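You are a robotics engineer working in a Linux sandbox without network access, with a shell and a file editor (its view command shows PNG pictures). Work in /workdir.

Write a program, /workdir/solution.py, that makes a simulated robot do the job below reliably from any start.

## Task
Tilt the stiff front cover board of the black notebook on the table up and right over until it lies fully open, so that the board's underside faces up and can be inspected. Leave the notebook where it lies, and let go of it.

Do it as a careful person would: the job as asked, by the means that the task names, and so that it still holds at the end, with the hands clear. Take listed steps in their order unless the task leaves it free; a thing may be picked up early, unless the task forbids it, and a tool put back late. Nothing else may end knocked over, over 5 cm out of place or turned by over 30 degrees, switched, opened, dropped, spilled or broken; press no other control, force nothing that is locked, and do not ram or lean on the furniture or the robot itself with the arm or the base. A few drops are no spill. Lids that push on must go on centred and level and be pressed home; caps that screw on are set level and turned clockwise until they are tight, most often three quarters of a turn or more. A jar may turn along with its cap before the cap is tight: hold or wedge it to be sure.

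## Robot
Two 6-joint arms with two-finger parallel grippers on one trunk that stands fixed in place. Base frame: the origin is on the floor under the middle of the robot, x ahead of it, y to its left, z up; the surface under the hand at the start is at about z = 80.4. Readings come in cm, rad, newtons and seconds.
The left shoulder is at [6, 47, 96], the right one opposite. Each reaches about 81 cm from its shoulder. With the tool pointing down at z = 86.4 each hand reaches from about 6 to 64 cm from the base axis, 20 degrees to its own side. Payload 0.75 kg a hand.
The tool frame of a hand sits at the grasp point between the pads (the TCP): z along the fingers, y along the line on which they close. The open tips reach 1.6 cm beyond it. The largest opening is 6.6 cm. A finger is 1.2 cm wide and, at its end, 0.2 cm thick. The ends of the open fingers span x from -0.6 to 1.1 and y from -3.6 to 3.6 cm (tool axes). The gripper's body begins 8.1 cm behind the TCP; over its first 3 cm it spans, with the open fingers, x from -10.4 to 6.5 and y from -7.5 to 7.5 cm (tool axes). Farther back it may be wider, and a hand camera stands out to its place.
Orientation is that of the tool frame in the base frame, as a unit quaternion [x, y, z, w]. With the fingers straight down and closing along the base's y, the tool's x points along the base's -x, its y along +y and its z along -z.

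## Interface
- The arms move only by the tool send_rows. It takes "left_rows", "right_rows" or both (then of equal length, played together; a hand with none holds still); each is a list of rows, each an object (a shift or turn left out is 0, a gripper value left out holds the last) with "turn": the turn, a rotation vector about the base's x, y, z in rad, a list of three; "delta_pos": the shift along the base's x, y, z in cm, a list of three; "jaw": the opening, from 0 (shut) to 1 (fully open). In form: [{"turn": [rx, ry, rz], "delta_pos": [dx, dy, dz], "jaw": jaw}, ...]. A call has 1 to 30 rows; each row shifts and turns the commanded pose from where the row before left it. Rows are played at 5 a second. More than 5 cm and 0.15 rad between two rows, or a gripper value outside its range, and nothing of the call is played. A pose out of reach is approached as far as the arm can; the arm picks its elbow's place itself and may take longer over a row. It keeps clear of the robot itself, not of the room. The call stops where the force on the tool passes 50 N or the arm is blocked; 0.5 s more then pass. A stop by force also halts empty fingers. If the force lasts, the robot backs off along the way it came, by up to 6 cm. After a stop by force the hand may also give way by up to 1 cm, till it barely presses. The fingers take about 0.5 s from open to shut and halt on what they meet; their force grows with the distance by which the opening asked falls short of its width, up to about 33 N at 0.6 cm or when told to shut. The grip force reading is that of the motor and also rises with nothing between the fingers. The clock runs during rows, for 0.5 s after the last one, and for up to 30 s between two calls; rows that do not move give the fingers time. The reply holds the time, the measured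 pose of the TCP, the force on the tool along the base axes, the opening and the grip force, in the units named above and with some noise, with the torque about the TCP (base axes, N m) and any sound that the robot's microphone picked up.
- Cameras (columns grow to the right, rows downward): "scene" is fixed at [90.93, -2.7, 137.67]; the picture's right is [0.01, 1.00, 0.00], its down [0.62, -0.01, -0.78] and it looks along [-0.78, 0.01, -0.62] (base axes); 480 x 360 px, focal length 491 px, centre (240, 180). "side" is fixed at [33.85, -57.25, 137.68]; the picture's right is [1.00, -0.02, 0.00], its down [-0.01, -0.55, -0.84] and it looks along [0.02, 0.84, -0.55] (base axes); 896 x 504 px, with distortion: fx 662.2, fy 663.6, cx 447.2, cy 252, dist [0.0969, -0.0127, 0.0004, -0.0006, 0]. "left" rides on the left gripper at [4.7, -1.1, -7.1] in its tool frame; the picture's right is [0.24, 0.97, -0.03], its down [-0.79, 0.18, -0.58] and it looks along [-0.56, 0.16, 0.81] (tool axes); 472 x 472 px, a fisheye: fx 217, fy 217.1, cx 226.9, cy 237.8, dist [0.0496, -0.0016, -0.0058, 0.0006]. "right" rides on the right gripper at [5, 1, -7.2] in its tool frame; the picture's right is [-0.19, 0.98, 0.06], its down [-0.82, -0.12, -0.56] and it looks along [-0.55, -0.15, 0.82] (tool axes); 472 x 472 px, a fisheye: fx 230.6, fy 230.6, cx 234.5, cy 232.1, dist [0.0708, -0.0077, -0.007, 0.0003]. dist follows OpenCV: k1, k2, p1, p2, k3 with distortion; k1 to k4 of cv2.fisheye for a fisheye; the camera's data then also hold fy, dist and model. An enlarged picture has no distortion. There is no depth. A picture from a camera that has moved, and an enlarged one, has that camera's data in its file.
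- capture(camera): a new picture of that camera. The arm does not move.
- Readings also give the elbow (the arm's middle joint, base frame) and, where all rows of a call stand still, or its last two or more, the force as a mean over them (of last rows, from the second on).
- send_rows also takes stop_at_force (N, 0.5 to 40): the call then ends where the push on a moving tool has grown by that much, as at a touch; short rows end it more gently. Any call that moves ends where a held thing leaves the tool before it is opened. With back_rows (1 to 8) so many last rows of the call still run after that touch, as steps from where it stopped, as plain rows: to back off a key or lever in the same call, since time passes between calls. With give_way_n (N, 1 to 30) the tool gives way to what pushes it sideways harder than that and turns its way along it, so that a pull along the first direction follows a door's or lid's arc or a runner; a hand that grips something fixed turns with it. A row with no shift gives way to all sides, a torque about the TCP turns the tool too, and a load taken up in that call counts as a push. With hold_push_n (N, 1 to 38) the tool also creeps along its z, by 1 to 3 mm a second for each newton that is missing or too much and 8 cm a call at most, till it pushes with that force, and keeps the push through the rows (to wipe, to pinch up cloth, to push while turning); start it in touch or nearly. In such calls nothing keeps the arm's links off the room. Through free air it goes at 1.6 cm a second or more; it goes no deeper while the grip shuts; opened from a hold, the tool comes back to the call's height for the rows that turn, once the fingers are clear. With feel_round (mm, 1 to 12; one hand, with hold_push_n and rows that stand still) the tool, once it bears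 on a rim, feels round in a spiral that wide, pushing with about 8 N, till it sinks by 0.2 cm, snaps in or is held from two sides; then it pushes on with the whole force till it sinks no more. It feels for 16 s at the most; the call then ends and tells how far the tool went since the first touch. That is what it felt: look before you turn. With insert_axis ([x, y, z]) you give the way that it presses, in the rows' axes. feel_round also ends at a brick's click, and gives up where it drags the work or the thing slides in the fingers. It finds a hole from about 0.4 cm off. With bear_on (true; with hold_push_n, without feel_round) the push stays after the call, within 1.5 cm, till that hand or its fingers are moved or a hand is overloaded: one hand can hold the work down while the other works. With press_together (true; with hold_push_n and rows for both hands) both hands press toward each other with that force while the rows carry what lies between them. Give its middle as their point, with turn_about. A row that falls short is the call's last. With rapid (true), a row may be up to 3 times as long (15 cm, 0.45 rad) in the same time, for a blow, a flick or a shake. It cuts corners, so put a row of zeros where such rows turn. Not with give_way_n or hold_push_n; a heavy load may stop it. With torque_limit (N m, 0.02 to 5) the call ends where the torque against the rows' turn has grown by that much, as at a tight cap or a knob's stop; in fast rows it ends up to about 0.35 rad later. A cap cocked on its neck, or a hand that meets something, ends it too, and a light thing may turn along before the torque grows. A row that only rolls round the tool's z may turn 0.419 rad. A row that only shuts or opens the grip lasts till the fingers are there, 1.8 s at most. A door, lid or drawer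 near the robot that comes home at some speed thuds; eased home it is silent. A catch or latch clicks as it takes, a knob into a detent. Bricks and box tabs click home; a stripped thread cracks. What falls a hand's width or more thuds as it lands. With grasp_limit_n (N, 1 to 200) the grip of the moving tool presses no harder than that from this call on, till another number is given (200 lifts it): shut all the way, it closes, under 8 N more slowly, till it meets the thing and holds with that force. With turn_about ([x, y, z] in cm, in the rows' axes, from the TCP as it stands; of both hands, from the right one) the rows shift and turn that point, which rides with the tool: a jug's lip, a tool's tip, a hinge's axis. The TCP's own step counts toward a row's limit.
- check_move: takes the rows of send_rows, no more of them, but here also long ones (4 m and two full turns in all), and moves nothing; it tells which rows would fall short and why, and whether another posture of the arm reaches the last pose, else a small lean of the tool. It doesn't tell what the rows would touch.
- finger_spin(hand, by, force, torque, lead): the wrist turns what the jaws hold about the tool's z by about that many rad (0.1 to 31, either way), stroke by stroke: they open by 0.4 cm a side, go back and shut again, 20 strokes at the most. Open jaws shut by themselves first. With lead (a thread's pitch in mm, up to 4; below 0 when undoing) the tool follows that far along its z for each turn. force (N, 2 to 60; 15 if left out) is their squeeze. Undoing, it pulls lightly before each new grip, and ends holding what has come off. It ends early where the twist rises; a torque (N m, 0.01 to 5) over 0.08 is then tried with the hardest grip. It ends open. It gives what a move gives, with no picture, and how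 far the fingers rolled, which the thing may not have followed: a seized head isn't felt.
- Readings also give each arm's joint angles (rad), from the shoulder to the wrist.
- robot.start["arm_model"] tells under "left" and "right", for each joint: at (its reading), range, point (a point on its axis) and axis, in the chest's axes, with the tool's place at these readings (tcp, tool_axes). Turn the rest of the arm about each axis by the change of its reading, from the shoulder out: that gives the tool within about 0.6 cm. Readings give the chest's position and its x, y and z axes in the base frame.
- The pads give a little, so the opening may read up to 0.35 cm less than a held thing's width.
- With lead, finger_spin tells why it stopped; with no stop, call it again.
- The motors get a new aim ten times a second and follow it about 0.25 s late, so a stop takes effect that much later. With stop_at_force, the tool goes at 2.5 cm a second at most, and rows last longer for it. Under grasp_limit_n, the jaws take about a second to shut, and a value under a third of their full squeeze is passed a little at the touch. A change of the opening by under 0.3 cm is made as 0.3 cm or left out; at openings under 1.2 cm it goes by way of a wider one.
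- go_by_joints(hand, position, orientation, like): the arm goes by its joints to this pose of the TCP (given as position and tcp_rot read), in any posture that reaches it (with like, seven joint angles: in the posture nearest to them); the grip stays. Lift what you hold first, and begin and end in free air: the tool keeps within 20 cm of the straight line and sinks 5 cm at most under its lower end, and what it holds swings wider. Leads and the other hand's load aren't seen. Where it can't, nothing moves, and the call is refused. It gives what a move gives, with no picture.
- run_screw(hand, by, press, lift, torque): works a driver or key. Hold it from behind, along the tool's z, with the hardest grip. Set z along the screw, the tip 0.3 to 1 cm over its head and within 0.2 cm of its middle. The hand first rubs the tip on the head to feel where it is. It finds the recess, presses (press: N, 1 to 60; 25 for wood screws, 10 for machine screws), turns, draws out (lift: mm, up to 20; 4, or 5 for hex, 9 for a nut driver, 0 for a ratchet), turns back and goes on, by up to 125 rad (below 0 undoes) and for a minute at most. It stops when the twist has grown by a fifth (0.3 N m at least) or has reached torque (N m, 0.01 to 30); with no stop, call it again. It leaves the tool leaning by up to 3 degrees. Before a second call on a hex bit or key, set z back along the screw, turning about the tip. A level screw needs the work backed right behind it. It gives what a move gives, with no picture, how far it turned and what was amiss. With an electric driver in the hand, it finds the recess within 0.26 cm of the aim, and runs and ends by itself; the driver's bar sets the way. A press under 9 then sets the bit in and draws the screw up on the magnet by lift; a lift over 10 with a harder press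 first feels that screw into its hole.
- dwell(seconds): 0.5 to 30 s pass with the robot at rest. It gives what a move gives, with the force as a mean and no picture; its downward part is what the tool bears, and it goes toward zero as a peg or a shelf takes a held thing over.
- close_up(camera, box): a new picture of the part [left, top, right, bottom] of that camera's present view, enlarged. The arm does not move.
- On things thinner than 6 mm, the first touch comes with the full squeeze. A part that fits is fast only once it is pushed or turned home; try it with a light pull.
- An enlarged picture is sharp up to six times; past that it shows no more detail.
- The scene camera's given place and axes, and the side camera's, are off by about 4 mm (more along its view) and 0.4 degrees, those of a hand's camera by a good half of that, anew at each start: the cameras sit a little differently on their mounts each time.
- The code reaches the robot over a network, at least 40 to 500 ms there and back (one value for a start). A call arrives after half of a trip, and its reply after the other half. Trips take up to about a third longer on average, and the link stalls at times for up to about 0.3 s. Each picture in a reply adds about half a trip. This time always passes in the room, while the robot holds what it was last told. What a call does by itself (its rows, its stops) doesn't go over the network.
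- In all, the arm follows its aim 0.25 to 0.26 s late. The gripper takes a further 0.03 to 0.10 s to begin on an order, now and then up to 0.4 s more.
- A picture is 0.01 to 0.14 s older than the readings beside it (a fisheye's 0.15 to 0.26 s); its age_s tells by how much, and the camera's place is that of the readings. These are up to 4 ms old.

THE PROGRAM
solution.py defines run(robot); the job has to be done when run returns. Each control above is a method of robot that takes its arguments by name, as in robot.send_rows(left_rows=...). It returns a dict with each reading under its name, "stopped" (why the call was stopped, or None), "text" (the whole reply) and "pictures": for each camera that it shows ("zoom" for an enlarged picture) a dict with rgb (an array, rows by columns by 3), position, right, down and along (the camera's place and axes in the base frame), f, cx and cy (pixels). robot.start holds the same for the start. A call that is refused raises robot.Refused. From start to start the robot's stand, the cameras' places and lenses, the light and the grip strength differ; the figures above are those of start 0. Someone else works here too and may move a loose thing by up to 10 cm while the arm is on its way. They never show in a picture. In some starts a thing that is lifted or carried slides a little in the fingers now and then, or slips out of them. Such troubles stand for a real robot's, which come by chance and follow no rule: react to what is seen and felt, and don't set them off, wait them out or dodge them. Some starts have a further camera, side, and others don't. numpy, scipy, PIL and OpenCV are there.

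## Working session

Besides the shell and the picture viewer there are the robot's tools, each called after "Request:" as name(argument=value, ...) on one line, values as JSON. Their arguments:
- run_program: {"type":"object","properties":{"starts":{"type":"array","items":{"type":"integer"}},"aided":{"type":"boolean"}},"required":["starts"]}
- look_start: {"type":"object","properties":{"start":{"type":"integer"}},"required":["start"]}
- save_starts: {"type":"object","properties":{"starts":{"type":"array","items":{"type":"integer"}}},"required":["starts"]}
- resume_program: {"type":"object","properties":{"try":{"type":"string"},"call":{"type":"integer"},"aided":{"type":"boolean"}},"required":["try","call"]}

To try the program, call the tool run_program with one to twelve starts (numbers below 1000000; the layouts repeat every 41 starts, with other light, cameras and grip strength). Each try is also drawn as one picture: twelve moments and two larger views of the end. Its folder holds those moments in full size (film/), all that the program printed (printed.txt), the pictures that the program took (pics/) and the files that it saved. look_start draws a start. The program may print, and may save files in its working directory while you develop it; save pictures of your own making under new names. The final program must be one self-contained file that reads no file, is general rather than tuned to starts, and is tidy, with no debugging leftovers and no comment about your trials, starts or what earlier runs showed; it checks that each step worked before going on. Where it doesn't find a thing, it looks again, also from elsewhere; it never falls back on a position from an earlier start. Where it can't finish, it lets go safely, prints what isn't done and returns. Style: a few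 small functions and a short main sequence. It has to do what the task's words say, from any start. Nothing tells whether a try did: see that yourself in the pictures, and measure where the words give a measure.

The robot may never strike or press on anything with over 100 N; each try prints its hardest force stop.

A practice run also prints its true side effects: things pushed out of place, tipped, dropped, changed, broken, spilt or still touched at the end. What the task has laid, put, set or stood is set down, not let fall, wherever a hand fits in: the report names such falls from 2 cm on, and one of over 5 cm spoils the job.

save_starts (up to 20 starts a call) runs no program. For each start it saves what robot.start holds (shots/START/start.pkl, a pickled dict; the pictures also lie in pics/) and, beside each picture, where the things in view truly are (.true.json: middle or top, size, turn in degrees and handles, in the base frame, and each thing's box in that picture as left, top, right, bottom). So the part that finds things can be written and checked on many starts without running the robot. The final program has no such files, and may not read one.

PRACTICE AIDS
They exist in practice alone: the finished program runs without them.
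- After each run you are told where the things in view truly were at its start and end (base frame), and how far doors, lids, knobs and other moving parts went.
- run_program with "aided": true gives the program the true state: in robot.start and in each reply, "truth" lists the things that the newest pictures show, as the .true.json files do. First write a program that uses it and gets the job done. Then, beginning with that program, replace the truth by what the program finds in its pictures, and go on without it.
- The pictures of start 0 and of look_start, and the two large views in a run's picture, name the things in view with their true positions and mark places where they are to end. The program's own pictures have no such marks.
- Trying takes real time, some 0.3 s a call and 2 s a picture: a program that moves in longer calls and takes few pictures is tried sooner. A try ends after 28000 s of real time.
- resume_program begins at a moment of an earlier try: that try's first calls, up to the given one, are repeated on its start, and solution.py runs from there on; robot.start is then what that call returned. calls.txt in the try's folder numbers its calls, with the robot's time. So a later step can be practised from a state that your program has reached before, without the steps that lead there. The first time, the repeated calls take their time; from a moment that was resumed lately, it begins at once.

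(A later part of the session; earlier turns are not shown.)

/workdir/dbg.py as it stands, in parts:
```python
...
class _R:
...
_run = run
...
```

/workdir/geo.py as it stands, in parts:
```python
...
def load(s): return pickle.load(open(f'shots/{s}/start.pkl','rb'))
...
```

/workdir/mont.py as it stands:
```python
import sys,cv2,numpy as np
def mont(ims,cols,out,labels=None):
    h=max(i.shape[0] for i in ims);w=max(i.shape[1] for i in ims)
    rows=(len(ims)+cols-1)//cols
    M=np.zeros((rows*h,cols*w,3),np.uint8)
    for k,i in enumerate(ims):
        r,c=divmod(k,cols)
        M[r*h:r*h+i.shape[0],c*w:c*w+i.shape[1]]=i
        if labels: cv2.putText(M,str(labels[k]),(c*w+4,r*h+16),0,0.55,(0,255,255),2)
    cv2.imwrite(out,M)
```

```bash
cd /workdir && cat -n main.py | sed -n 360,700p; echo ------; cat dbg.py; echo -----; cat ed.py
```

```text
   360	        on = np.abs(pixels.max(1)) < 1.5
   361	        corners = view.project(book.corners())
   362	        sides = np.abs(corners - np.roll(corners, -1, 0)).max(1)
   363	        seen = np.bincount(pixels.argmax(1)[on], minlength=4) * len(edge) / len(rays) / sides
   364	        if on.mean() > 0.7 and seen.min() > 0.15 and seen.mean() > 0.5 and abs(book.values[5] - A5_SHAPE) < 0.15:
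   365	            found.append((on.mean() * seen.mean(), book, rays))
   366	    return max(found, key=lambda f: f[0])[1:] if found else None
   367	
   368	
   369	def triangulate(views):
   370	    """The closed notebook that most views agree on, if two or more do."""
   371	    sightings = [(view, *seen) for view in views if (seen := sight(view))]
   372	    best, best_score = None, 1.0
   373	    for scale in np.arange(0.7, 1.4, 0.01):
   374	        feet = np.array([view.eye + scale * (book.foot - view.eye) for view, book, _ in sightings])
   375	        for foot, (_, book, _) in zip(feet, sightings):
   376	            votes = np.maximum(0, 1 - (np.linalg.norm(feet - foot, axis=1) / 6)**2)
   377	            if votes.sum() > best_score:
   378	                agreed = [(view, rays) for (view, _, rays), vote in zip(sightings, votes) if vote]
   379	                best = agreed, Book(*foot, book.values[3], scale * book.width, book.values[5])
   380	                best_score = votes.sum()
   381	    return fit(*best)[0] if best else None
   382	
   383	
   384	def edge_offset(view, book, side):
   385	    """How far out the board's short edge truly lies, told by the pages under it, as shadows widen the outline."""
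   386	    away = np.arange(-1.4, 0.4, 0.02)
   387	    edge = book.on_cover(0, np.linspace(0.3, 0.9, 40), side)
   388	    pixels = view.project(edge[:, None] + away[:, None] * side * book.along)
   389	    warmth = np.ma.median(np.ma.masked_where(sample(view.hidden, pixels), sample(view.warmth, pixels)), axis=0)
   390	    pages = np.flatnonzero(warmth > warmth[:10].mean() + 0.07 * view.wood[0])
   391	    return away[pages[0]] if len(pages) else 0.0
   392	
   393	
   394	def page_contrast(view, book, degrees):
   395	    """How much brighter the top page's place is than the cover's, if that stood so far open."""
   396	    radius, b = np.meshgrid(np.linspace(0, 1, 30), np.linspace(-1, 1, 40))
   397	    page, cover = (view.project(book.on_cover(angle, radius, b)) for angle in (0, degrees))
   398	    covered = cv2.fillConvexPoly(view.hidden.copy(), cv2.convexHull(np.int32(cover).reshape(-1, 2)), 1)
   399	    page, cover = (sample(view.rgb[..., 2], pixels[sample(mask, pixels, 1) == 0])
   400	                   for pixels, mask in ((page, covered), (cover, view.hidden)))
   401	    return np.percentile(page, 60) / (np.median(cover) + 1) if min(len(page), len(cover)) > 15 else 0.0
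   402	
   403	
   404	def look_round(robot, arms):
   405	    return [look(robot, camera, arms.get(camera)) for camera in robot.start["pictures"]]
   406	
   407	
   408	def find_notebook(robot, arms):
   409	    """Look with all cameras, moving the hands elsewhere till two views agree."""
   410	    views = []
   411	    for lookout in (None, (32, 33), (32, 5), (28, -14), (22, 33), (14, 36)):
   412	        if lookout:
   413	            for arm in arms.values():
   414	                arm.rest(*lookout)
   415	        views = [view for view in views if view.arm] + look_round(robot, arms)
   416	        book = triangulate(views)
   417	        if book:
   418	            return book, views
   419	    raise Setback("the closed notebook is not to be seen")
   420	
   421	
   422	# ---------------------------------------------------------------- the hand's way
   423	
   424	class Swing:
   425	    """The poses in which one arm carries the cover by one short edge (side = 1 or -1)."""
   426	    KNOTS = np.r_[0:28:7, 28:173:16]
   427	
   428	    def __init__(self, arm, book, side, radius, slant):
   429	        self.arm, self.book, self.side, self.radius, self.slant = arm, book, side, radius, slant
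   430	        self.skew = np.eye(3)  # the hand's true turn against its readings
   431	        self.tip_error = np.zeros(3)
   432	        self.reached = 0
   433	        self.plan()
   434	
   435	    @property
   436	    def out(self):
   437	        return self.side * self.book.along
   438	
   439	    @staticmethod
   440	    def lean(degrees):
   441	        """The fingers' slope against the board. Above 0 the tip bears on its face and slides easily."""
   442	        return np.tan(np.radians(np.interp(degrees, [0, 28, 90, 125, 172], [-24, 6, 8, 14, 40])))
   443	
   444	    def best_rotation(self, degrees):
   445	        """Fingers pointing in over the edge, with the edge lying flat across a pad."""
   446	        spoke, normal = self.book.cover_axes(degrees)
   447	        slant = np.radians(np.interp(degrees, [0, 28, 90, 130, 172], [self.slant, self.slant + 15, 35, 32, 7]))
   448	        z = unit(self.lean(degrees) * normal - np.cos(slant) * self.out - np.sin(slant) * spoke)
   449	        y = unit(np.cross(z, spoke))
   450	        return np.column_stack([np.cross(y, z), y, z])
   451	
   452	    def best_radius(self, degrees):
   453	        """Where the fingers cross the edge. Under the board's weight, sliding to the hinge would push the book."""
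   454	        return np.interp(degrees, [0, 28, 76, 108], [self.radius, self.radius + 0.03, self.radius + 0.16, 0.5])
   455	
   456	    def grip(self, degrees):
   457	        """The opening, and the edge's place in it as the board rests on one finger or, past upright, the other."""
   458	        gap = np.interp(degrees, [45, 80, 112, 120, 160], [FULL_GAP, 2.8, 2.8, 3.8, FULL_GAP])
   459	        depth = np.interp(degrees, [0, 28, 76, 112, 172], [0.45, 1.6, 3.5, 3.5, 1.7])
   460	        first = gap / 2 - depth * max(self.lean(degrees), 0)
   461	        return gap, np.array([TIP_X, self.side * np.interp(degrees, [90, 112], [first, -gap / 2]), TIP_Z - depth])
   462	
   463	    def strains(self, x, degrees, next_twist=None):
   464	        """How far joints and radius (x) are from holding the cover well, clear of the table."""
   465	        place, rot, _ = self.arm.forward(x[:6])
   466	        miss = place + rot @ self.grip(degrees)[1] - self.book.on_cover(degrees, x[6], self.side)
   467	        twist = turn_vector(rot @ self.best_rotation(degrees).T)
   468	        tilt = np.cross(twist, self.book.cover_axes(degrees)[1]) * np.interp(degrees, [0, 120], [10, 3])
   469	        room = (BODY @ rot.T + place - self.book.foot)[:, 2] - np.interp(degrees, [0, 60], [0.7, 2.5])
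   470	        jerk = [] if next_twist is None else 2 * (twist - next_twist)
   471	        return np.r_[twist, tilt, 10 * miss, 3 * np.minimum(room, 0), 4 * (x[6] - self.best_radius(degrees)), jerk]
   472	
   473	    def plan(self):
   474	        """Depart from the best rotation and radius, smoothly, as far as the joints and the table demand."""
   475	        def ease(x, *args):
   476	            return least_squares(self.strains, np.clip(x, *bounds), bounds=bounds, args=args, max_nfev=100, ftol=1e-4)
   477	
   478	        bounds = np.r_[self.arm.easy_range, [[0.35, 0.87]]].T
   479	        x = np.r_[self.arm.inverse((self.book.at(-1, self.side, 10), FINGERS_DOWN), self.arm.zero), self.radius]
   480	        for degrees in self.KNOTS[1::2]:
   481	            x = ease(x, degrees).x
   482	        twist, strains, self.departures = None, [], []
   483	        for degrees in self.KNOTS[::-1]:
   484	            result = ease(x, degrees, twist)
   485	            x, twist = result.x, result.fun[:3]
   486	            strains.insert(0, np.linalg.norm(result.fun))
   487	            self.departures.insert(0, (*twist, x[6]))
   488	        self.strain, self.reach = max(strains), self.KNOTS[np.maximum.accumulate(strains) < 4].max(initial=0)
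   489	
   490	    def planned(self, degrees):
   491	        *twist, radius = (np.interp(degrees, self.KNOTS, column) for column in np.transpose(self.departures))
   492	        return turn(twist) @ self.best_rotation(degrees), radius
   493	
   494	    def placing(self, tool_point, point, rot):
   495	        return point - rot @ (tool_point + self.tip_error), self.skew.T @ rot
   496	
   497	    def beside(self, away, height):
   498	        """The lower fingertip so far out from the closed book's edge and over the table.
   499	
   500	        The hand tips up over the last centimetre, so that no joint has to turn back as the lift begins.
   501	        """
   502	        rot, radius = self.planned(0)
   503	        lifting = turn_vector(self.planned(14)[0] @ rot.T)
   504	        lifting -= self.out * (lifting @ self.out)
   505	        rot = turn(-lifting * np.interp(away, [-0.45, 0.7, 1.2], [0, 0.8, 0.3])) @ rot
   506	        point = self.book.at(1 - 2 * radius, self.side, height) + away * self.out
   507	        return self.placing([TIP_X, self.side * FULL_GAP / 2, TIP_Z], point, rot)
   508	
   509	    def carrying(self, degrees):
   510	        """The pose that holds the cover so far open."""
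   511	        rot, radius = self.planned(degrees)
   512	        return self.placing(self.grip(degrees)[1], self.book.on_cover(degrees, radius, self.side), rot)
   513	
   514	    def move(self, degrees):
   515	        """Carry the cover on to this angle without a halt."""
   516	        angles = np.linspace(self.reached, degrees, 2 + abs(degrees - self.reached) // 9)[1:]
   517	        self.reached = degrees
   518	        self.arm.step(*map(self.carrying, angles), gap=self.grip(degrees)[0])
   519	
   520	    def way(self):
   521	        poses = [self.beside(3, 12), self.beside(1.2, 0)]
   522	        poses += [self.carrying(degrees) for degrees in self.KNOTS if degrees <= self.reach]
   523	        return poses + [(poses[-1][0] + 4 * self.out, poses[-1][1])]
   524	
   525	    def crowding(self, views):
   526	        """The share of the gripper's way, low over the table, that most cameras see in front of something bulky."""
   527	        points = np.concatenate([1.3 * BODY @ rot.T + place for place, rot in self.way()])
   528	        feet = points * [1, 1, 0] + self.book.foot * UP
   529	        low = (points[:, 2] < feet[:, 2] + 16) & ((feet - self.book.at(-1, 0)) @ self.book.back > 0)
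   530	        votes = np.concatenate([view.darkness(np.array([points, feet])) for view in views])
   531	        return np.mean(low & ((votes > 0).sum(0) >= np.maximum(2, 3 * (votes < 0).sum(0))))
   532	
   533	    def clear_of_robot(self):
   534	        arm, (above, (place, rot), *swinging, _) = self.arm, self.way()
   535	        poses = arm.route(above) + [(place - [2.5, 0, 0], rot)] + swinging
   536	        rows = [{"delta_pos": (b[0] - a[0]).tolist(), "turn": turn_vector(b[1] @ a[1].T).tolist()}
   537	                for a, b in zip([arm.aim] + poses, poses)]
   538	        return "fall short" not in arm.robot.check_move(**{arm.hand + "_rows": rows})["text"]
   539	
   540	
   541	def plan_swing(arms, book, views):
   542	    """Of both arms and both short edges, the way with most room and least strain that leads past upright."""
   543	    swings = [Swing(arm, book, side, 0.7, 0) for arm in arms.values() for side in (1, -1)]
   544	    crowding = {swing: swing.crowding(views) for swing in swings if swing.reach > PAST_UPRIGHT}
   545	    roomy = [swing for swing in crowding if crowding[swing] < 0.12]
   546	    for first in sorted(roomy, key=lambda swing: min(swing.strain, 6) + 200 * crowding[swing]):
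   547	        for radius, slant in ((0.7, 0), (0.55, 0), (0.55, -20), (0.4, -20)):
   548	            swing = Swing(first.arm, book, first.side, radius, slant)
   549	            if swing.reach > PAST_UPRIGHT and swing.clear_of_robot():
   550	                return swing
   551	    raise Setback("neither hand has a free way to turn the cover")
   552	
   553	
   554	# ---------------------------------------------------------------- the steps
   555	
   556	def take_aim(robot, swing, shift=1.5, twist=0.05):
   557	    """Place the book against the hand by the hand's own camera; gives the corrected view."""
   558	    view = look(robot, swing.arm.hand, swing.arm)
   559	    seen = sight(view)
   560	    if seen is None:
   561	        raise Setback("the hand's camera does not show the notebook")
   562	    book, [(skew, _)] = fit([(view, seen[1])], swing.book, slack=(50, 50, 50, 0.005, 0.01, 0.01))
   563	    if not book.lies_like(swing.book, shift) or np.linalg.norm(turn_vector(skew @ swing.skew.T)) > twist:
   564	        raise Setback("the notebook is not where it was seen")
   565	    swing.book, swing.skew = book, skew
   566	    return view.correct(skew)
   567	
   568	
   569	def gauge_fingertip(swing, view):
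   570	    """With the tip on the table, its true place is where the ray to it meets the table."""
   571	    place, rot = swing.arm.pose[0], swing.skew @ swing.arm.pose[1]
   572	    tip = np.array([TIP_X, swing.side * FULL_GAP / 2, TIP_Z])
   573	    z, x = np.meshgrid(np.arange(-1.3, 1.3, 0.03), np.linspace(-0.2, 0.2, 5))
   574	    strip = (tip + np.stack([x, 0 * x, z], -1)) @ rot.T + place
   575	    profile = sample(view.red, view.project(strip)).min(0)
   576	    ray = strip[2, np.argmax(profile[4:] - profile[:-4]) + 2] - view.eye
   577	    point = view.eye + ray * (swing.book.foot[2] + TIP_THICKNESS - view.eye[2]) / ray[2]
   578	    swing.tip_error = (point - place) @ rot - tip
   579	    if np.linalg.norm(swing.tip_error) > 1.5:
   580	        raise Setback("the hand came to rest on something other than the table")
   581	
   582	
   583	def approach(robot, arms, swing):
   584	    """Feel for the table beside the edge with the fingertip, looking again on the way down."""
   585	    arm = swing.arm
   586	    arm.travel(swing.beside(3, 12))
   587	    book = triangulate(look_round(robot, arms))
   588	    if book and not book.lies_like(swing.book, 4.5):
   589	        raise Setback("the notebook is not where it was seen")
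   590	    take_aim(robot, swing, shift=4.5, twist=0.2)
   591	    arm.step(swing.beside(2.5, 4), stride=2)
   592	    take_aim(robot, swing)
   593	    arm.step(swing.beside(2, 1.2))
   594	    arm.touch_down(3.0, patience=2)
   595	    gauge_fingertip(swing, take_aim(robot, swing))
   596	    arm.lift_off()
   597	
   598	
   599	def catch_cover(robot, swing, deeper):
   600	    """Slip the fingertip between the two boards and scoop the upper one up."""
   601	    arm, height = swing.arm, 0.55 * swing.book.height
   602	    arm.settle(swing.beside(1.2, height), 0.2)
   603	    view = take_aim(robot, swing)
   604	    swing.book.foot += (edge_offset(view, swing.book, swing.side) - deeper) * swing.out
   605	    arm.settle(swing.beside(0.7, height), 0.2)
   606	    for away in (0.45, 0.2, -0.05, -0.3):
   607	        arm.step(swing.beside(away, height))
   608	    swing.move(28)
   609	
   610	
   611	def carry(robot, swing, angles):
   612	    """Move the cover to each of these angles and see that it has come along."""
   613	    for degrees in angles:
   614	        swing.move(degrees)
   615	    view = look(robot, swing.arm.hand, swing.arm).correct(swing.skew)
   616	    if page_contrast(view, swing.book, swing.reached) < 1.5:
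   617	        raise Setback("the cover did not come along with the fingers")
   618	
   619	
   620	def lay_down(swing):
   621	    """Bring the fingertip down to the table, from where the board can slide off it."""
   622	    swing.move(min(swing.reach, 166))
   623	    swing.arm.touch_down(5.0, patience=4)
   624	    swing.arm.lift_off()
   625	
   626	
   627	def let_go(swing):
   628	    """Draw the fingers out and away; a cover that would fall shut is first taken back down."""
   629	    arm = swing.arm
   630	    with contextlib.suppress(Setback):
   631	        for degrees in range(6, swing.reached, 8)[::-1] if swing.reached < PAST_UPRIGHT else ():
   632	            swing.move(degrees)
   633	    place, rot = arm.pose
   634	    for away, rise in ((0.7, 0.1), (1.4, 0.2), (2.1, 0.2), (3, 0.2), (4, 0.5), (4, 4)):
   635	        with contextlib.suppress(Setback):
   636	            arm.step((place + away * swing.out + rise * UP, rot), gap=FULL_GAP, stride=0.3 + rise / 4)
   637	    arm.rest()
   638	
   639	
   640	def turn_cover(robot, arms, swing, deeper):
   641	    try:
   642	        approach(robot, arms, swing)
   643	        catch_cover(robot, swing, deeper)
   644	        carry(robot, swing, range(32, 49, 4))
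   645	        carry(robot, swing, [*range(56, PAST_UPRIGHT + 1, 8), min(swing.reach, 160)])
   646	        if swing.reached > 150:
   647	            lay_down(swing)
   648	    except Setback as trouble:
   649	        print(f"Setback: {trouble}.")
   650	    finally:
   651	        let_go(swing)
   652	
   653	
   654	def lies_open(views, book):
   655	    """Whether some camera sees the top page; no fixed one may then see table where the cover belongs."""
   656	    if max(page_contrast(view, book, 180) for view in views) < 1.5:
   657	        return False
   658	    cover = book.on_cover(180, *np.meshgrid(np.linspace(0.3, 0.8, 8), np.linspace(-0.6, 0.6, 8)))
   659	    if any(view.shows_table(cover).mean() > 0.3 for view in views if not view.arm):
   660	        raise Setback("it is off the pages but does not lie flat")
   661	    return True
   662	
   663	
   664	def run(robot):
   665	    arms = {hand: Arm(robot, hand) for hand in HANDS}
   666	    try:
   667	        book, views = find_notebook(robot, arms)
   668	        pushed = np.zeros(2)
   669	        for deeper in (0.0, 0.1, 0.25, 0.4, 0.2):
   670	            for arm in arms.values():
   671	                arm.rest()
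   672	            swing = plan_swing(arms, book, views + look_round(robot, arms))
   673	            turn_cover(robot, arms, swing, deeper)
   674	            if swing.reached > 80 and lies_open(look_round(robot, arms), swing.book):
   675	                print("The cover lies fully open.")
   676	                return
   677	            before, (book, views) = book, find_notebook(robot, arms)
   678	            pushed += (book.foot - before.foot)[:2] * (swing.reached > 0)
   679	            if np.linalg.norm(pushed) > 3.3:
   680	                raise Setback("another try would push the notebook out of place")
   681	        raise Setback("the cover still lies shut")
   682	    except (Setback, robot.Refused) as trouble:
   683	        print(f"Not done, the cover is not laid open: {trouble}.")
------


# ---- development wrapper
np.set_printoptions(precision=2, suppress=True, linewidth=190)
_LOG = open('log.txt', 'w')
def _p(*a): print(*a, file=_LOG, flush=True)
class _R:
    def __init__(s, r): s.r = r; s.start = r.start; s.Refused = r.Refused; s.last = r.start
    def __getattr__(s, n):
        def f(**k):
            out = getattr(s.r, n)(**k)
            if n == 'send_rows':
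                s.last = out
                if 'sound' in out['text'] or 'short' in out['text'] or out['stopped']: _p('TEXT', out['stopped'], [l for l in out['text'].split('\n') if not l.startswith(('left_', 'right_', 'chest', 'time'))])
            if n == 'check_move': _p('check', out['text'])
            return out
        return f
_tag = ['']
def _wrap(owner, name, after):
    f = owner[name] if isinstance(owner, dict) else getattr(owner, name)
    def g(*a, **k):
        out = f(*a, **k); after(out, *a, **k); return out
    owner.__setitem__(name, g) if isinstance(owner, dict) else setattr(owner, name, g)
def _tr(arm):
    T = {t['name']: t for t in arm.robot.last.get('truth', [])}
    c = T.get('notebook cover', {}); return f"| {c.get('now')} {c.get('pivot')} {T.get('notebook', {}).get('yaw')}"
_wrap(Swing, 'carrying', lambda o, s, d: _tag.__setitem__(0, f'deg{d:.0f}'))
_wrap(Swing, 'beside', lambda o, s, a, h: _tag.__setitem__(0, f'bes{a},{h:.1f}'))
_wrap(Arm, 'step', lambda o, a, *P, **k: _p(a.robot.last['time_s'], 'step', _tag[0], 'err', a.pose[0] - P[-1][0], 'gap', a.gap, 'F', a.force, _tr(a), 'J', a.joints.round(3).tolist(), 'lag', (1000*a.joint_change(a.aim)).round().astype(int).tolist()))
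_wrap(Arm, 'rise', lambda o, a, *r, **k: _p(a.robot.last['time_s'], 'shift', a.pose[0], 'gap', a.gap, 'F', a.force, _tr(a)))
_wrap(Arm, 'travel', lambda o, a, pose: _p(a.robot.last['time_s'], 'travel', a.hand, pose[0], 'err', a.pose[0] - pose[0], a.joints, _tr(a)))
_wrap(globals(), 'find_notebook', lambda o, *a: _p('found', o[0].values))
_wrap(globals(), 'plan_swing', lambda o, *a: _p('plan', o.arm.hand, o.side, round(o.strain,2), o.slant, np.array(o.departures)[:,3]))
_wrap(globals(), 'take_aim', lambda o, r, s, *a, **k: _p('aim', s.book.values.round(3).tolist(), np.degrees(turn_vector(s.skew)).round(2).tolist()))
_wrap(globals(), 'gauge_fingertip', lambda o, s, v: _p('tip', s.tip_error))
_wrap(globals(), 'edge_offset', lambda o, *a: _p('edge', round(o, 2)))
_wrap(globals(), 'triangulate', lambda o, *a: _p('tri', o and o.values))
_wrap(globals(), 'page_contrast', lambda o, v, b, d: _p('contrast', d, round(o, 2)))
_wrap(Swing, 'crowding', lambda o, s, v: _p('cand', s.arm.hand, s.side, round(s.strain, 2), round(o, 3)))
Setback.__init__ = lambda s, m: _p('SETBACK', m)
_run = run
def run(robot): _run(_R(robot))
-----
class Ed:
    def __init__(s,f='main.py'): s.f=f; s.s=open(f).read()
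    def rep(s,a,b):
        assert s.s.count(a)==1,(s.s.count(a),a); s.s=s.s.replace(a,b)
    def between(s,a,b,new):
        i=s.s.index(a); j=s.s.index(b,i) if b else len(s.s); s.s=s.s[:i]+new+s.s[j:]
    def save(s):
        open(s.f,'w').write(s.s); open('solution.py','w').write(open('main.py').read()+open('dbg.py').read())
```

```bash
cd /workdir && cp main.py main_v7.py && cat main.py dbg.py > solution.py && cat >> solution.py <<'EOF'
def run(robot):
    r = _R(robot)
    r.start = dict(r.start); r.start['pictures'] = {k: v for k, v in r.start['pictures'].items() if k != 'side'}
    _run(r)
EOF
python -c "import solution" && ls
```

```text
crop.py
dbg.py
e1.py
e2.py
e3.py
e4.py
e5.py
e6.py
e7.py
ed.py
geo.py
kin.py
lib0.py
lib1.py
log.txt
main.py
main_v1.py
main_v2.py
main_v3.py
main_v4.py
main_v5.py
main_v6.py
main_v7.py
mont.py
mv.py
mv2.py
my
pics
runs
shots
show.py
solution.py
start0
t1.py
t10.py
t11.py
t12.py
t13.py
t14.py
t15.py
t16.py
t17.py
t18.py
t19.py
t2.py
t20.py
t3.py
t4.py
t5.py
t6.py
t7.py
t8.py
t9.py
tr.py
vis.py
```

Request:
run_program(starts=[42,39,43,166], aided=true)

```text
start 42: the program ran to its end; ended at 140 s after 98 calls; force stops 0; side effects: none; picture: runs/027_start42/film.png
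truly, at the start (base frame, cm): notebook cover middle [31.5, -0.2, 73.1], turned to -0.0 degrees (shut 0.0, open 180.0); red bangle middle [48.8, 20.6, 72.6], turned 97.0 degrees; notebook middle [31.5, -0.2, 72.5], turned -173.0 degrees; jewelry box lid middle [52.5, -30.9, 78.3], turned to -0.0 degrees (shut 0.0, open 102.0); jewelry box middle [52.5, -30.9, 74.8], turned 82.0 degrees; gray sock middle [67.8, 3.7, 72.8], its own corners (two of the hem, then the upper outer ends) [[82.7, -6.7, 73.1], [70.4, 11.1, 72.8], [50.7, 9.4, 72.8], [51.5, 2.8, 73.1]], the middle of its top edge [73.4, 1.7, 72.3], 100% lying open
truly, at the end (base frame, cm): notebook cover middle [45.2, 0.9, 73.0], turned to 179.6 degrees (shut 0.0, open 180.0); jewelry box lid middle [52.5, -30.9, 78.3], turned to -0.0 degrees (shut 0.0, open 102.0); jewelry box middle [52.5, -30.9, 74.8], turned 82.0 degrees; red bangle middle [48.8, 20.6, 72.6], turned 97.0 degrees
truly, parts that move: notebook cover turns from 0 (shut) to 180 (open) degrees: -0 at the start, -0 to 179.6 on the way, 179.6 at the end; jewelry box lid turns from 0 (shut) to 102 (open) degrees: -0 at the start, -0 to -0 on the way, -0 at the end
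The cover lies fully open.

start 39: the program ran to its end; ended at 134 s after 96 calls; force stops 0; side effects: none; picture: runs/027_start39/film.png
truly, at the start (base frame, cm): notebook cover middle [39.1, -2.2, 84.0], turned to -0.0 degrees (shut 0.0, open 180.0); notebook middle [39.1, -2.2, 83.4], turned 178.0 degrees; red bangle middle [62.2, 18.6, 83.4], turned 88.0 degrees; jewelry box lid middle [53.9, -39.2, 90.0], turned to -0.0 degrees (shut 0.0, open 102.0)
truly, at the end (base frame, cm): notebook cover middle [55.4, -3.1, 83.9], turned to 179.4 degrees (shut 0.0, open 180.0); jewelry box lid middle [53.9, -39.2, 90.0], turned to -0.0 degrees (shut 0.0, open 102.0); jewelry box middle [53.9, -39.2, 86.0], turned 69.0 degrees; notebook middle [39.1, -2.6, 83.4], turned 178.0 degrees; red bangle middle [62.2, 18.6, 83.4], turned 88.0 degrees
truly, parts that move: notebook cover turns from 0 (shut) to 180 (open) degrees: -0 at the start, -0 to 179.4 on the way, 179.4 at the end; jewelry box lid turns from 0 (shut) to 102 (open) degrees: -0 at the start, -0 to -0 on the way, -0 at the end
The cover lies fully open.

start 43: the program ran to its end; ended at 151 s after 92 calls; force stops 0; side effects: none; picture: runs/027_start43/film.png
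truly, at the start (base frame, cm): notebook cover middle [40.4, 67.4, 77.7], turned to -0.0 degrees (shut 0.0, open 180.0); jewelry box lid middle [56.4, 37.2, 83.0], turned to -0.0 degrees (shut 0.0, open 102.0); jewelry box middle [56.5, 37.2, 79.3], turned 65.0 degrees; notebook middle [40.4, 67.4, 77.0], turned -179.0 degrees
truly, at the end (base frame, cm): notebook cover middle [57.0, 65.0, 77.5], turned to 179.9 degrees (shut 0.0, open 180.0); jewelry box lid middle [56.4, 37.2, 83.0], turned to -0.0 degrees (shut 0.0, open 102.0); jewelry box middle [56.5, 37.2, 79.3], turned 65.0 degrees
truly, parts that move: notebook cover turns from 0 (shut) to 180 (open) degrees: -0 at the start, -0 to 179.9 on the way, 179.9 at the end; jewelry box lid turns from 0 (shut) to 102 (open) degrees: -0 at the start, -0 to -0 on the way, -0 at the end; right table drawer slides from 0 (shut) to 320 (open) mm: 0 at the start, 0 to 0 on the way, 0 at the end
The cover lies fully open.

start 166: the program ran to its end; ended at 124 s after 66 calls; force stops 0; side effects: none; picture: runs/027_start166/film.png
truly, at the start (base frame, cm): notebook cover middle [40.4, 67.4, 77.7], turned to -0.0 degrees (shut 0.0, open 180.0); jewelry box lid middle [56.4, 37.2, 83.0], turned to -0.0 degrees (shut 0.0, open 102.0); jewelry box middle [56.4, 37.2, 79.3], turned 65.0 degrees; notebook middle [40.4, 67.4, 77.0], turned -179.0 degrees
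truly, at the end (base frame, cm): notebook cover middle [40.4, 67.4, 77.7], turned to -0.0 degrees (shut 0.0, open 180.0); jewelry box lid middle [56.4, 37.2, 83.0], turned to -0.0 degrees (shut 0.0, open 102.0); jewelry box middle [56.4, 37.2, 79.3], turned 65.0 degrees
truly, parts that move: notebook cover turns from 0 (shut) to 180 (open) degrees: -0 at the start, -0 to -0 on the way, -0 at the end; jewelry box lid turns from 0 (shut) to 102 (open) degrees: -0 at the start, -0 to -0 on the way, -0 at the end; right table drawer slides from 0 (shut) to 320 (open) mm: 0 at the start, 0 to 0 on the way, 0 at the end
Setback: the hand came to rest on something other than the table.
Not done, the cover is not laid open: neither hand has a free way to turn the cover.
```

```bash
cd /workdir && grep -v -E "^[0-9.]+ (step|shift)" runs/027_start166/log.txt | cut -c1-330; for s in 42 39 43; do echo == $s; grep -E "^(found|cand|plan|tri|tip|SETB|contrast)" runs/027_start$s/log.txt | cut -c1-200; done; ls runs/027_start166/pics
```

```text
tri None
5.3 travel left [ 38.02  14.01 108.99] err [ 0.12 -0.06 -0.25] [ 0.8   0.39  0.93 -0.01  1.82  0.79] | -0.0 [48.3, 67.5, 77.6] None
9.1 travel right [ 38.02 -13.99 108.99] err [ 0.79  0.83 -0.39] [0.8  0.46 0.83 0.01 1.87 0.8 ] | -0.0 [48.3, 67.5, 77.6] None
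tri None
14.6 travel left [ 38.02  42.01 108.99] err [ 0.14 -0.14 -0.69] [ 0.16 -0.1   1.61 -0.    1.65  0.15] | -0.0 [48.3, 67.5, 77.6] -179.0
18.4 travel right [ 38.02 -41.99 108.99] err [0.4  0.19 0.41] [ 0.15 -0.09  1.56  0.02  1.69  0.15] | -0.0 [48.3, 67.5, 77.6] -179.0
tri [39.   65.87 77.22  0.04 15.34  1.35]
found [39.   65.87 77.22  0.04 15.34  1.35]
23.9 travel left [ 32.02  30.01 108.99] err [ 0.55 -0.31 -0.64] [ 0.58 -0.12  1.64 -0.    1.65  0.58] | -0.0 [48.3, 67.5, 77.6] None
27.7 travel right [ 32.02 -29.99 108.99] err [0.45 0.09 0.41] [ 0.56 -0.14  1.61  0.02  1.67  0.56] | -0.0 [48.3, 67.5, 77.6] None
cand left 1 0.84 0.05
cand left -1 0.16 0.227
check every row is in reach
plan left 1 0.84 0 [0.7  0.71 0.72 0.72 0.73 0.77 0.82 0.86 0.68 0.5  0.48 0.47 0.47 0.48]
40.2 travel left [35.84 79.01 92.88] err [-0.19 -0.28 -0.22] [-1.06  0.92  0.9   0.68  2.19 -0.81] | -0.0 [48.3, 67.5, 77.6] -179.0
tri None
aim [40.566, 68.207, 77.759, 0.04, 15.345, 1.353] [2.02, 0.04, -0.18]
aim [40.585, 68.277, 77.477, 0.04, 15.345, 1.354] [1.93, 0.27, -0.1]
TEXT None ['left hand out of reach, approached as far as the arm can: row 6 (row 6: joint 2, 5 at its end (1 is at the shoulder); short by 0.5 cm and 0.052 rad)', "left joints allow a turn about the tool's z of: [2.094, -3.84]"]
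aim [40.729, 68.086, 77.367, 0.04, 15.345, 1.355] [1.68, -0.01, -0.53]
SETBACK the hand came to rest on something other than the table
TEXT None ['left hand out of reach, approached as far as the arm can: row 12 (row 12: joint 5 at its end (1 is at the shoulder); short by 0.4 cm and 0.017 rad)', "left joints allow a turn about the tool's z of: [1.92, -4.014]"]
TEXT None ['left hand out of reach, approached as far as the arm can: row 2 (row 2: joint 5 at its end (1 is at the shoulder); short by 0.4 cm and 0.035 rad)', "left joints allow a turn about the tool's z of: [1.92, -4.014]"]
TEXT None ['left hand out of reach, approached as far as the arm can: row 3 (row 3: joint 5 at its end (1 is at the shoulder); short by 1.1 cm and 0.087 rad)', "left joints allow a turn about the tool's z of: [1.92, -4.014]"]
74.4 travel left [ 32.02  30.01 108.99] err [-0.52 -1.34 -0.87] [ 0.67 -0.41  1.96 -0.08  1.18  0.73] | -0.0 [48.3, 67.5, 77.6] None
tri None
80.2 travel left [ 38.02  14.01 108.99] err [-0.74 -0.86 -1.11] [ 0.9   0.08  1.47 -0.18  1.2   0.98] | -0.0 [48.3, 67.5, 77.6] None
84.0 travel right [ 38.02 -13.99 108.99] err [ 0.06 -0.13  0.86] [0.79 0.39 0.9  0.01 1.84 0.79] | -0.0 [48.3, 67.5, 77.6] None
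tri None
90.1 travel left [ 38.02  42.01 108.99] err [-0.58 -1.19 -1.13] [ 0.09 -0.38  1.95  0.18  1.18  0.1 ] | -0.0 [48.3, 67.5, 77.6] -179.0
93.9 travel right [ 38.02 -41.99 108.99] err [0.54 0.19 0.6 ] [ 0.15 -0.09  1.55  0.02  1.69  0.15] | -0.0 [48.3, 67.5, 77.6] -179.0
tri None
100.0 travel left [ 34.02  61.01 108.99] err [-1.04 -1.1  -0.8 ] [-0.72 -0.33  1.9   0.42  1.43 -0.7 ] | -0.0 [48.3, 67.5, 77.6] -179.0
103.8 travel right [ 34.02 -60.99 108.99] err [ 0.37 -0.01  0.42] [-0.47 -0.12  1.59  0.03  1.7  -0.47] | -0.0 [48.3, 67.5, 77.6] -179.0
tri [40.14 66.31 77.2   0.04 15.51  1.36]
found [40.14 66.31 77.2   0.04 15.51  1.36]
110.1 travel left [ 32.02  30.01 108.99] err [-0.85 -1.   -0.85] [ 0.67 -0.44  1.99 -0.08  1.16  0.73] | -0.0 [48.3, 67.5, 77.6] None
113.9 travel right [ 32.02 -29.99 108.99] err [ 0.28 -0.05  0.38] [ 0.56 -0.14  1.62  0.01  1.67  0.56] | -0.0 [48.3, 67.5, 77.6] None
cand left 1 1.09 0.0
cand left -1 0.15 0.252
check left hand would fall short: row 30 (row 30: joint 2 at its end (1 is at the shoulder); short by 2.2 cm and 0.279 rad; no clear posture reaches the last pose from here; it does with the tool turned by [0.454, -0.192, 0.157] rad about the base axes)
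check left hand would fall short: row 30 (row 30: joint 2 at its end (1 is at the shoulder); short by 2.1 cm and 0.279 rad; no clear posture reaches the last pose from here; it does with the tool turned by [0.454, -0.192, 0.157] rad about the base axes)
check left hand would fall short: row 30 (row 30: joint 2 at its end (1 is at the shoulder); short by 2.1 cm and 0.279 rad; no clear posture reaches the last pose from here; it does with the tool turned by [0.454, -0.192, 0.157] rad about the base axes)
check left hand would fall short: row 30 (row 30: joint 2 at its end (1 is at the shoulder); short by 2.2 cm and 0.279 rad; no clear posture reaches the last pose from here; it does with the tool turned by [0.454, -0.192, 0.157] rad about the base axes)
SETBACK neither hand has a free way to turn the cover
== 42
tri None
tri [31.97 -0.13 71.92  0.09 14.28  1.36]
found [31.97 -0.13 71.92  0.09 14.28  1.36]
cand left 1 0.26 0.004
cand left -1 3.07 0.059
cand right -1 0.26 0.113
plan left 1 0.26 0 [0.7  0.72 0.75 0.75 0.76 0.77 0.82 0.86 0.68 0.5  0.5  0.5  0.5  0.5 ]
tri [30.72 -0.43 72.28  0.11 14.19  1.36]
tip [ 0.31 -0.28 -0.1 ]
contrast 48 4.23
contrast 160 4.72
contrast 180 4.77
contrast 180 2.87
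contrast 180 4.22
== 39
tri None
tri [39.4  -2.35 82.77 -0.03 16.06  1.36]
found [39.4  -2.35 82.77 -0.03 16.06  1.36]
cand left 1 0.28 0.038
cand left -1 12.46 0.122
cand right 1 3.26 0.08
cand right -1 0.09 0.13
plan left 1 0.28 0 [0.7  0.71 0.73 0.72 0.73 0.77 0.82 0.86 0.68 0.5  0.5  0.5  0.5  0.49]
tri [39.83 -1.91 83.39 -0.03 15.88  1.36]
tip [-0.02  0.01  0.14]
contrast 48 5.29
contrast 160 5.04
contrast 180 4.17
contrast 180 0.0
contrast 180 5.29
== 43
tri None
tri [40.28 67.42 76.66  0.01 15.75  1.36]
found [40.28 67.42 76.66  0.01 15.75  1.36]
cand left 1 1.41 0.004
cand left -1 0.12 0.231
plan left 1 1.41 0 [0.7  0.72 0.73 0.74 0.75 0.77 0.82 0.86 0.67 0.5  0.48 0.46 0.46 0.47]
tri [40.59 67.68 77.35  0.01 15.63  1.36]
tip [ 0.02 -0.02 -0.14]
contrast 48 4.12
contrast 160 4.44
contrast 180 3.25
contrast 180 0.0
contrast 180 0.0
000_left.json
000_left.png
000_right.json
000_right.png
000_scene.json
000_scene.png
000_side.json
000_side.png
001_scene.json
001_scene.png
002_right.json
002_right.png
003_left.json
003_left.png
007_scene.json
007_scene.png
008_right.json
008_right.png
009_left.json
009_left.png
013_scene.json
013_scene.png
014_right.json
014_right.png
015_left.json
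015_left.png
019_scene.json
019_scene.png
020_right.json
020_right.png
021_left.json
021_left.png
026_scene.json
026_scene.png
027_right.json
027_right.png
028_left.json
028_left.png
029_left.json
029_left.png
031_left.json
031_left.png
037_left.json
037_left.png
050_scene.json
050_scene.png
051_right.json
051_right.png
052_left.json
052_left.png
056_scene.json
056_scene.png
057_right.json
057_right.png
058_left.json
058_left.png
062_scene.json
062_scene.png
063_right.json
063_right.png
064_left.json
064_left.png
068_scene.json
068_scene.png
069_right.json
069_right.png
070_left.json
070_left.png
074_scene.json
074_scene.png
075_right.json
075_right.png
076_left.json
076_left.png
```

View /workdir/runs/027_start166/film.png

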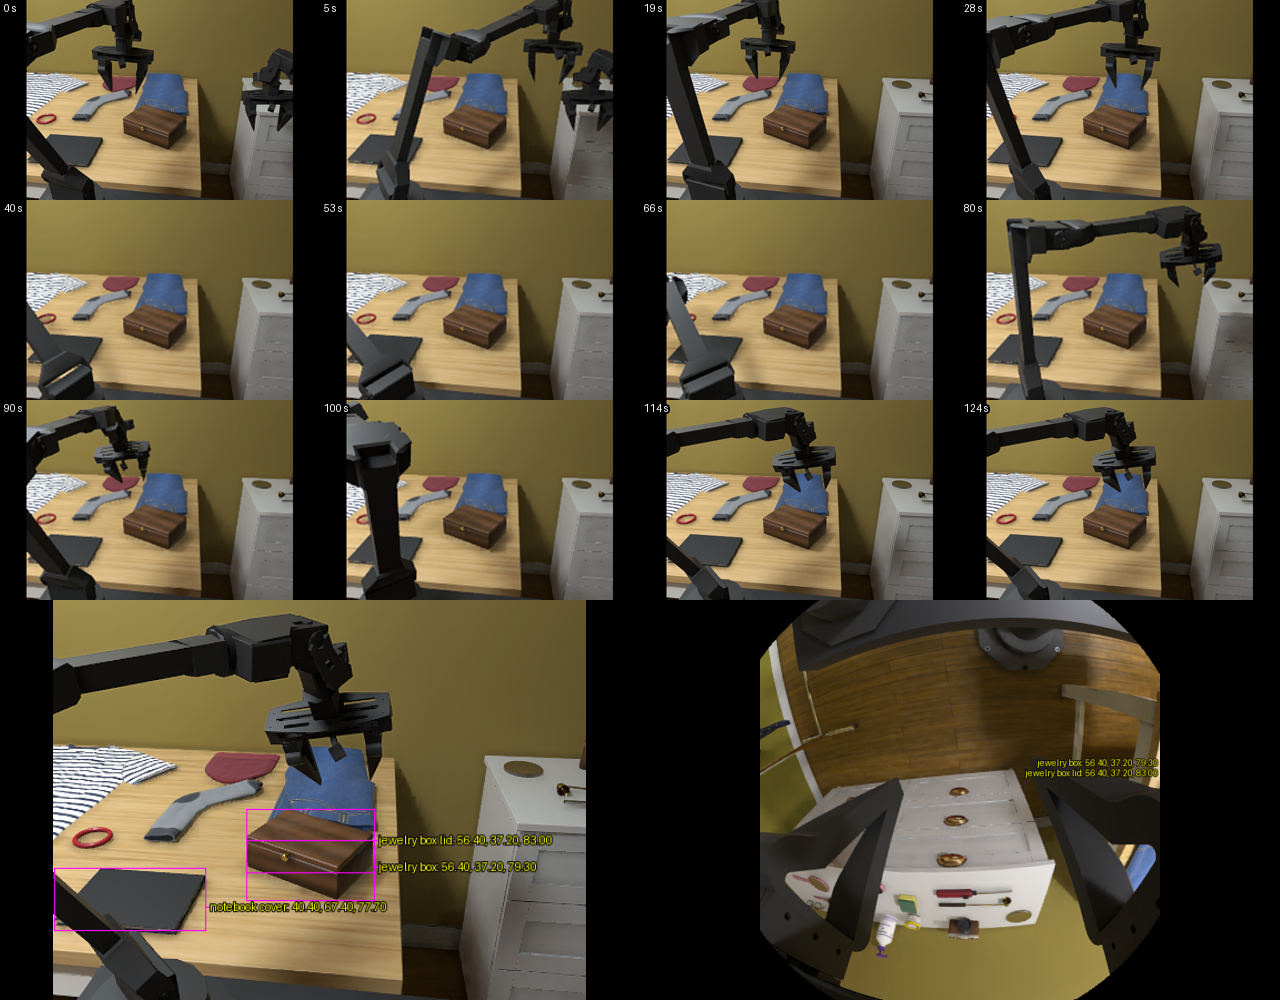

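```bash
cd /workdir && sed -n 14,45p runs/027_start166/log.txt | cut -c1-260; cat runs/027_start166/calls.txt | sed -n 24,52p | cut -c1-200
```

```text
plan left 1 0.84 0 [0.7  0.71 0.72 0.72 0.73 0.77 0.82 0.86 0.68 0.5  0.48 0.47 0.47 0.48]
40.2 travel left [35.84 79.01 92.88] err [-0.19 -0.28 -0.22] [-1.06  0.92  0.9   0.68  2.19 -0.81] | -0.0 [48.3, 67.5, 77.6] -179.0
tri None
aim [40.566, 68.207, 77.759, 0.04, 15.345, 1.353] [2.02, 0.04, -0.18]
43.7 step bes2.5,4.0 err [-0.29 -0.08  0.11] gap 6.61 F [-12.7 -22.1   4. ] | -0.0 [48.3, 67.5, 77.6] -179.0 J [-1.058, 1.171, 0.653, 0.703, 2.189, -0.813] lag [4, 19, -48, 5, 11, 4]
aim [40.585, 68.277, 77.477, 0.04, 15.345, 1.354] [1.93, 0.27, -0.1]
TEXT None ['left hand out of reach, approached as far as the arm can: row 6 (row 6: joint 2, 5 at its end (1 is at the shoulder); short by 0.5 cm and 0.052 rad)', "left joints allow a turn about the tool's z of: [2.094, -3.84]"]
46.3 step bes2,1.2 err [-0.13 -0.02  1.38] gap 6.61 F [-14.2 -21.5   4. ] | -0.0 [48.3, 67.5, 77.6] -179.0 J [-0.995, 1.203, 0.579, 0.524, 2.197, -0.871] lag [71, 22, -75, -200, 3, -73]
47.5 shift [37.11 80.17 82.77] gap 6.61 F [ -8.6 -12.8  -0.5] | -0.0 [48.3, 67.5, 77.6] -179.0
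48.5 shift [37.14 80.25 82.65] gap 6.61 F [ 7.9 12.2  0.8] | -0.0 [48.3, 67.5, 77.6] -179.0
49.5 shift [37.22 80.31 82.71] gap 6.61 F [-14.1 -19.2   3.5] | -0.0 [48.3, 67.5, 77.6] -179.0
aim [40.729, 68.086, 77.367, 0.04, 15.345, 1.355] [1.68, -0.01, -0.53]
SETBACK the hand came to rest on something other than the table
53.3 step bes2,1.2 err [-1.98  1.19 -0.23] gap 6.61 F [ -6.5 -11.7   0.1] | -0.0 [48.3, 67.5, 77.6] -179.0 J [-1.014, 1.203, 0.572, 0.387, 2.176, -0.873] lag [94, 22, -99, -275, 26, -85]
TEXT None ['left hand out of reach, approached as far as the arm can: row 12 (row 12: joint 5 at its end (1 is at the shoulder); short by 0.4 cm and 0.017 rad)', "left joints allow a turn about the tool's z of: [1.92, -4.014]"]
56.5 step bes2,1.2 err [ 0.25 -1.02 -0.2 ] gap 6.61 F [ 7.6 11.3 -4. ] | -0.0 [48.3, 67.5, 77.6] -179.0 J [-0.918, 1.208, 0.522, 0.279, 2.192, -0.976] lag [76, 15, -105, -184, 9, -66]
60.5 step bes2,1.2 err [1.94 0.96 2.79] gap 6.61 F [-0.6 -0.1 -5.9] | -0.0 [48.3, 67.5, 77.6] -179.0 J [-0.871, 1.211, 0.319, 0.115, 2.197, -1.016] lag [74, -18, -26, -189, -32, -67]
63.0 step bes2,1.2 err [1.13 0.91 2.91] gap 6.61 F [-6.4 -5.7 -2.8] | -0.0 [48.3, 67.5, 77.6] -179.0 J [-0.838, 1.21, 0.311, -0.058, 2.197, -1.052] lag [112, 28, -42, -316, -21, -100]
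TEXT None ['left hand out of reach, approached as far as the arm can: row 2 (row 2: joint 5 at its end (1 is at the shoulder); short by 0.4 cm and 0.035 rad)', "left joints allow a turn about the tool's z of: [1.92, -4.014]"]
64.2 step bes2,1.2 err [ 1.2  -0.36  2.33] gap 6.61 F [-2.6 -2.1 -6.5] | -0.0 [48.3, 67.5, 77.6] -179.0 J [-0.806, 1.206, 0.339, -0.141, 2.189, -1.072] lag [124, 25, -56, -389, -15, -138]
TEXT None ['left hand out of reach, approached as far as the arm can: row 3 (row 3: joint 5 at its end (1 is at the shoulder); short by 1.1 cm and 0.087 rad)', "left joints allow a turn about the tool's z of: [1.92, -4.014]"]
65.8 step bes2,1.2 err [ 1.   -0.57 -0.93] gap 6.61 F [17.5 17.  -4.5] | -0.0 [48.3, 67.5, 77.6] -179.0 J [-0.792, 1.189, 0.374, -0.182, 2.187, -1.096] lag [141, 37, -81, -486, -16, -214]
74.4 travel left [ 32.02  30.01 108.99] err [-0.52 -1.34 -0.87] [ 0.67 -0.41  1.96 -0.08  1.18  0.73] | -0.0 [48.3, 67.5, 77.6] None
tri None
80.2 travel left [ 38.02  14.01 108.99] err [-0.74 -0.86 -1.11] [ 0.9   0.08  1.47 -0.18  1.2   0.98] | -0.0 [48.3, 67.5, 77.6] None
84.0 travel right [ 38.02 -13.99 108.99] err [ 0.06 -0.13  0.86] [0.79 0.39 0.9  0.01 1.84 0.79] | -0.0 [48.3, 67.5, 77.6] None
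tri None
90.1 travel left [ 38.02  42.01 108.99] err [-0.58 -1.19 -1.13] [ 0.09 -0.38  1.95  0.18  1.18  0.1 ] | -0.0 [48.3, 67.5, 77.6] -179.0
93.9 travel right [ 38.02 -41.99 108.99] err [0.54 0.19 0.6 ] [ 0.15 -0.09  1.55  0.02  1.69  0.15] | -0.0 [48.3, 67.5, 77.6] -179.0
tri None
100.0 travel left [ 34.02  61.01 108.99] err [-1.04 -1.1  -0.8 ] [-0.72 -0.33  1.9   0.42  1.43 -0.7 ] | -0.0 [48.3, 67.5, 77.6] -179.0
103.8 travel right [ 34.02 -60.99 108.99] err [ 0.37 -0.01  0.42] [-0.47 -0.12  1.59  0.03  1.7  -0.47] | -0.0 [48.3, 67.5, 77.6] -179.0
24 41.9 s capture
25 43.7 s send_rows
26 44.0 s capture
27 46.3 s send_rows
28 47.5 s send_rows
29 48.5 s send_rows
30 49.5 s send_rows
31 49.8 s capture
32 53.3 s send_rows
33 56.5 s send_rows
34 60.5 s send_rows
35 63.0 s send_rows
36 64.2 s send_rows
37 65.8 s send_rows
38 72.6 s send_rows
39 74.4 s send_rows
40 74.7 s capture
41 75.1 s capture
42 75.6 s capture
43 80.2 s send_rows
44 84.0 s send_rows
45 84.3 s capture
46 84.8 s capture
47 85.2 s capture
48 90.1 s send_rows
49 93.9 s send_rows
50 94.2 s capture
51 94.7 s capture
52 95.1 s capture
```

```bash
cd /workdir && grep -l "out of reach" runs/02[1-7]_*/log.txt; grep -h "out of reach" runs/02[1-7]_*/log.txt | cut -c1-220; cat show.py; python - <<'EOF'
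import pickle, numpy as np
s=pickle.load(open('shots/166/start.pkl','rb'))
print(np.array(s['arm_model']['left']['range']))
EOF
```

```text
runs/023_start43/log.txt
runs/024_start207/log.txt
runs/026_start43/log.txt
runs/027_start166/log.txt
TEXT None ['left hand out of reach, approached as far as the arm can: row 1 (row 1: joint 2 at its end (1 is at the shoulder); short by 0.4 cm and 0.0 rad)', "left joints allow a turn about the tool's z of: [2.094, -3.84
TEXT None ['left hand out of reach, approached as far as the arm can: row 1 (row 1: joint 2 at its end (1 is at the shoulder); short by 0.5 cm and 0.017 rad)', "left joints allow a turn about the tool's z of: [5.585, -0.
TEXT None ['left hand out of reach, approached as far as the arm can: row 3 (row 3: joint 2 at its end (1 is at the shoulder); short by 0.5 cm and 0.0 rad)', "left joints allow a turn about the tool's z of: [5.585, -0.34
TEXT None ['left hand out of reach, approached as far as the arm can: row 6 (row 6: joint 2, 5 at its end (1 is at the shoulder); short by 0.5 cm and 0.052 rad)', "left joints allow a turn about the tool's z of: [2.094, 
TEXT None ['left hand out of reach, approached as far as the arm can: row 12 (row 12: joint 5 at its end (1 is at the shoulder); short by 0.4 cm and 0.017 rad)', "left joints allow a turn about the tool's z of: [1.92, -4
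TEXT None ['left hand out of reach, approached as far as the arm can: row 2 (row 2: joint 5 at its end (1 is at the shoulder); short by 0.4 cm and 0.035 rad)', "left joints allow a turn about the tool's z of: [1.92, -4.0
TEXT None ['left hand out of reach, approached as far as the arm can: row 3 (row 3: joint 5 at its end (1 is at the shoulder); short by 1.1 cm and 0.087 rad)', "left joints allow a turn about the tool's z of: [1.92, -4.0
from mont import *
import glob,sys
d=sys.argv[1];pat=sys.argv[2] if len(sys.argv)>2 else ''
F=[f for f in sorted(glob.glob(f'runs/{d}*/pics/*{pat}*.png')) if '/000_' not in f]
if len(sys.argv)>3: F=eval('F['+sys.argv[3]+']')
def rd(f):
    i=cv2.imread(f);s=min(1,480/i.shape[1]);i=cv2.resize(i,None,fx=s,fy=s,interpolation=cv2.INTER_AREA)
    return np.uint8(255*(i/255.)**0.7)
mont([rd(f) for f in F],4,'my/z.png',[f.split('/')[-1] for f in F])
[[-3.05433  3.05433]
 [-1.81514  1.22173]
 [ 0.       0.     ]
 [ 0.03491  3.10669]
 [-3.05433  3.05433]
 [-1.8326   2.19911]
 [-3.05433  3.05433]]
```

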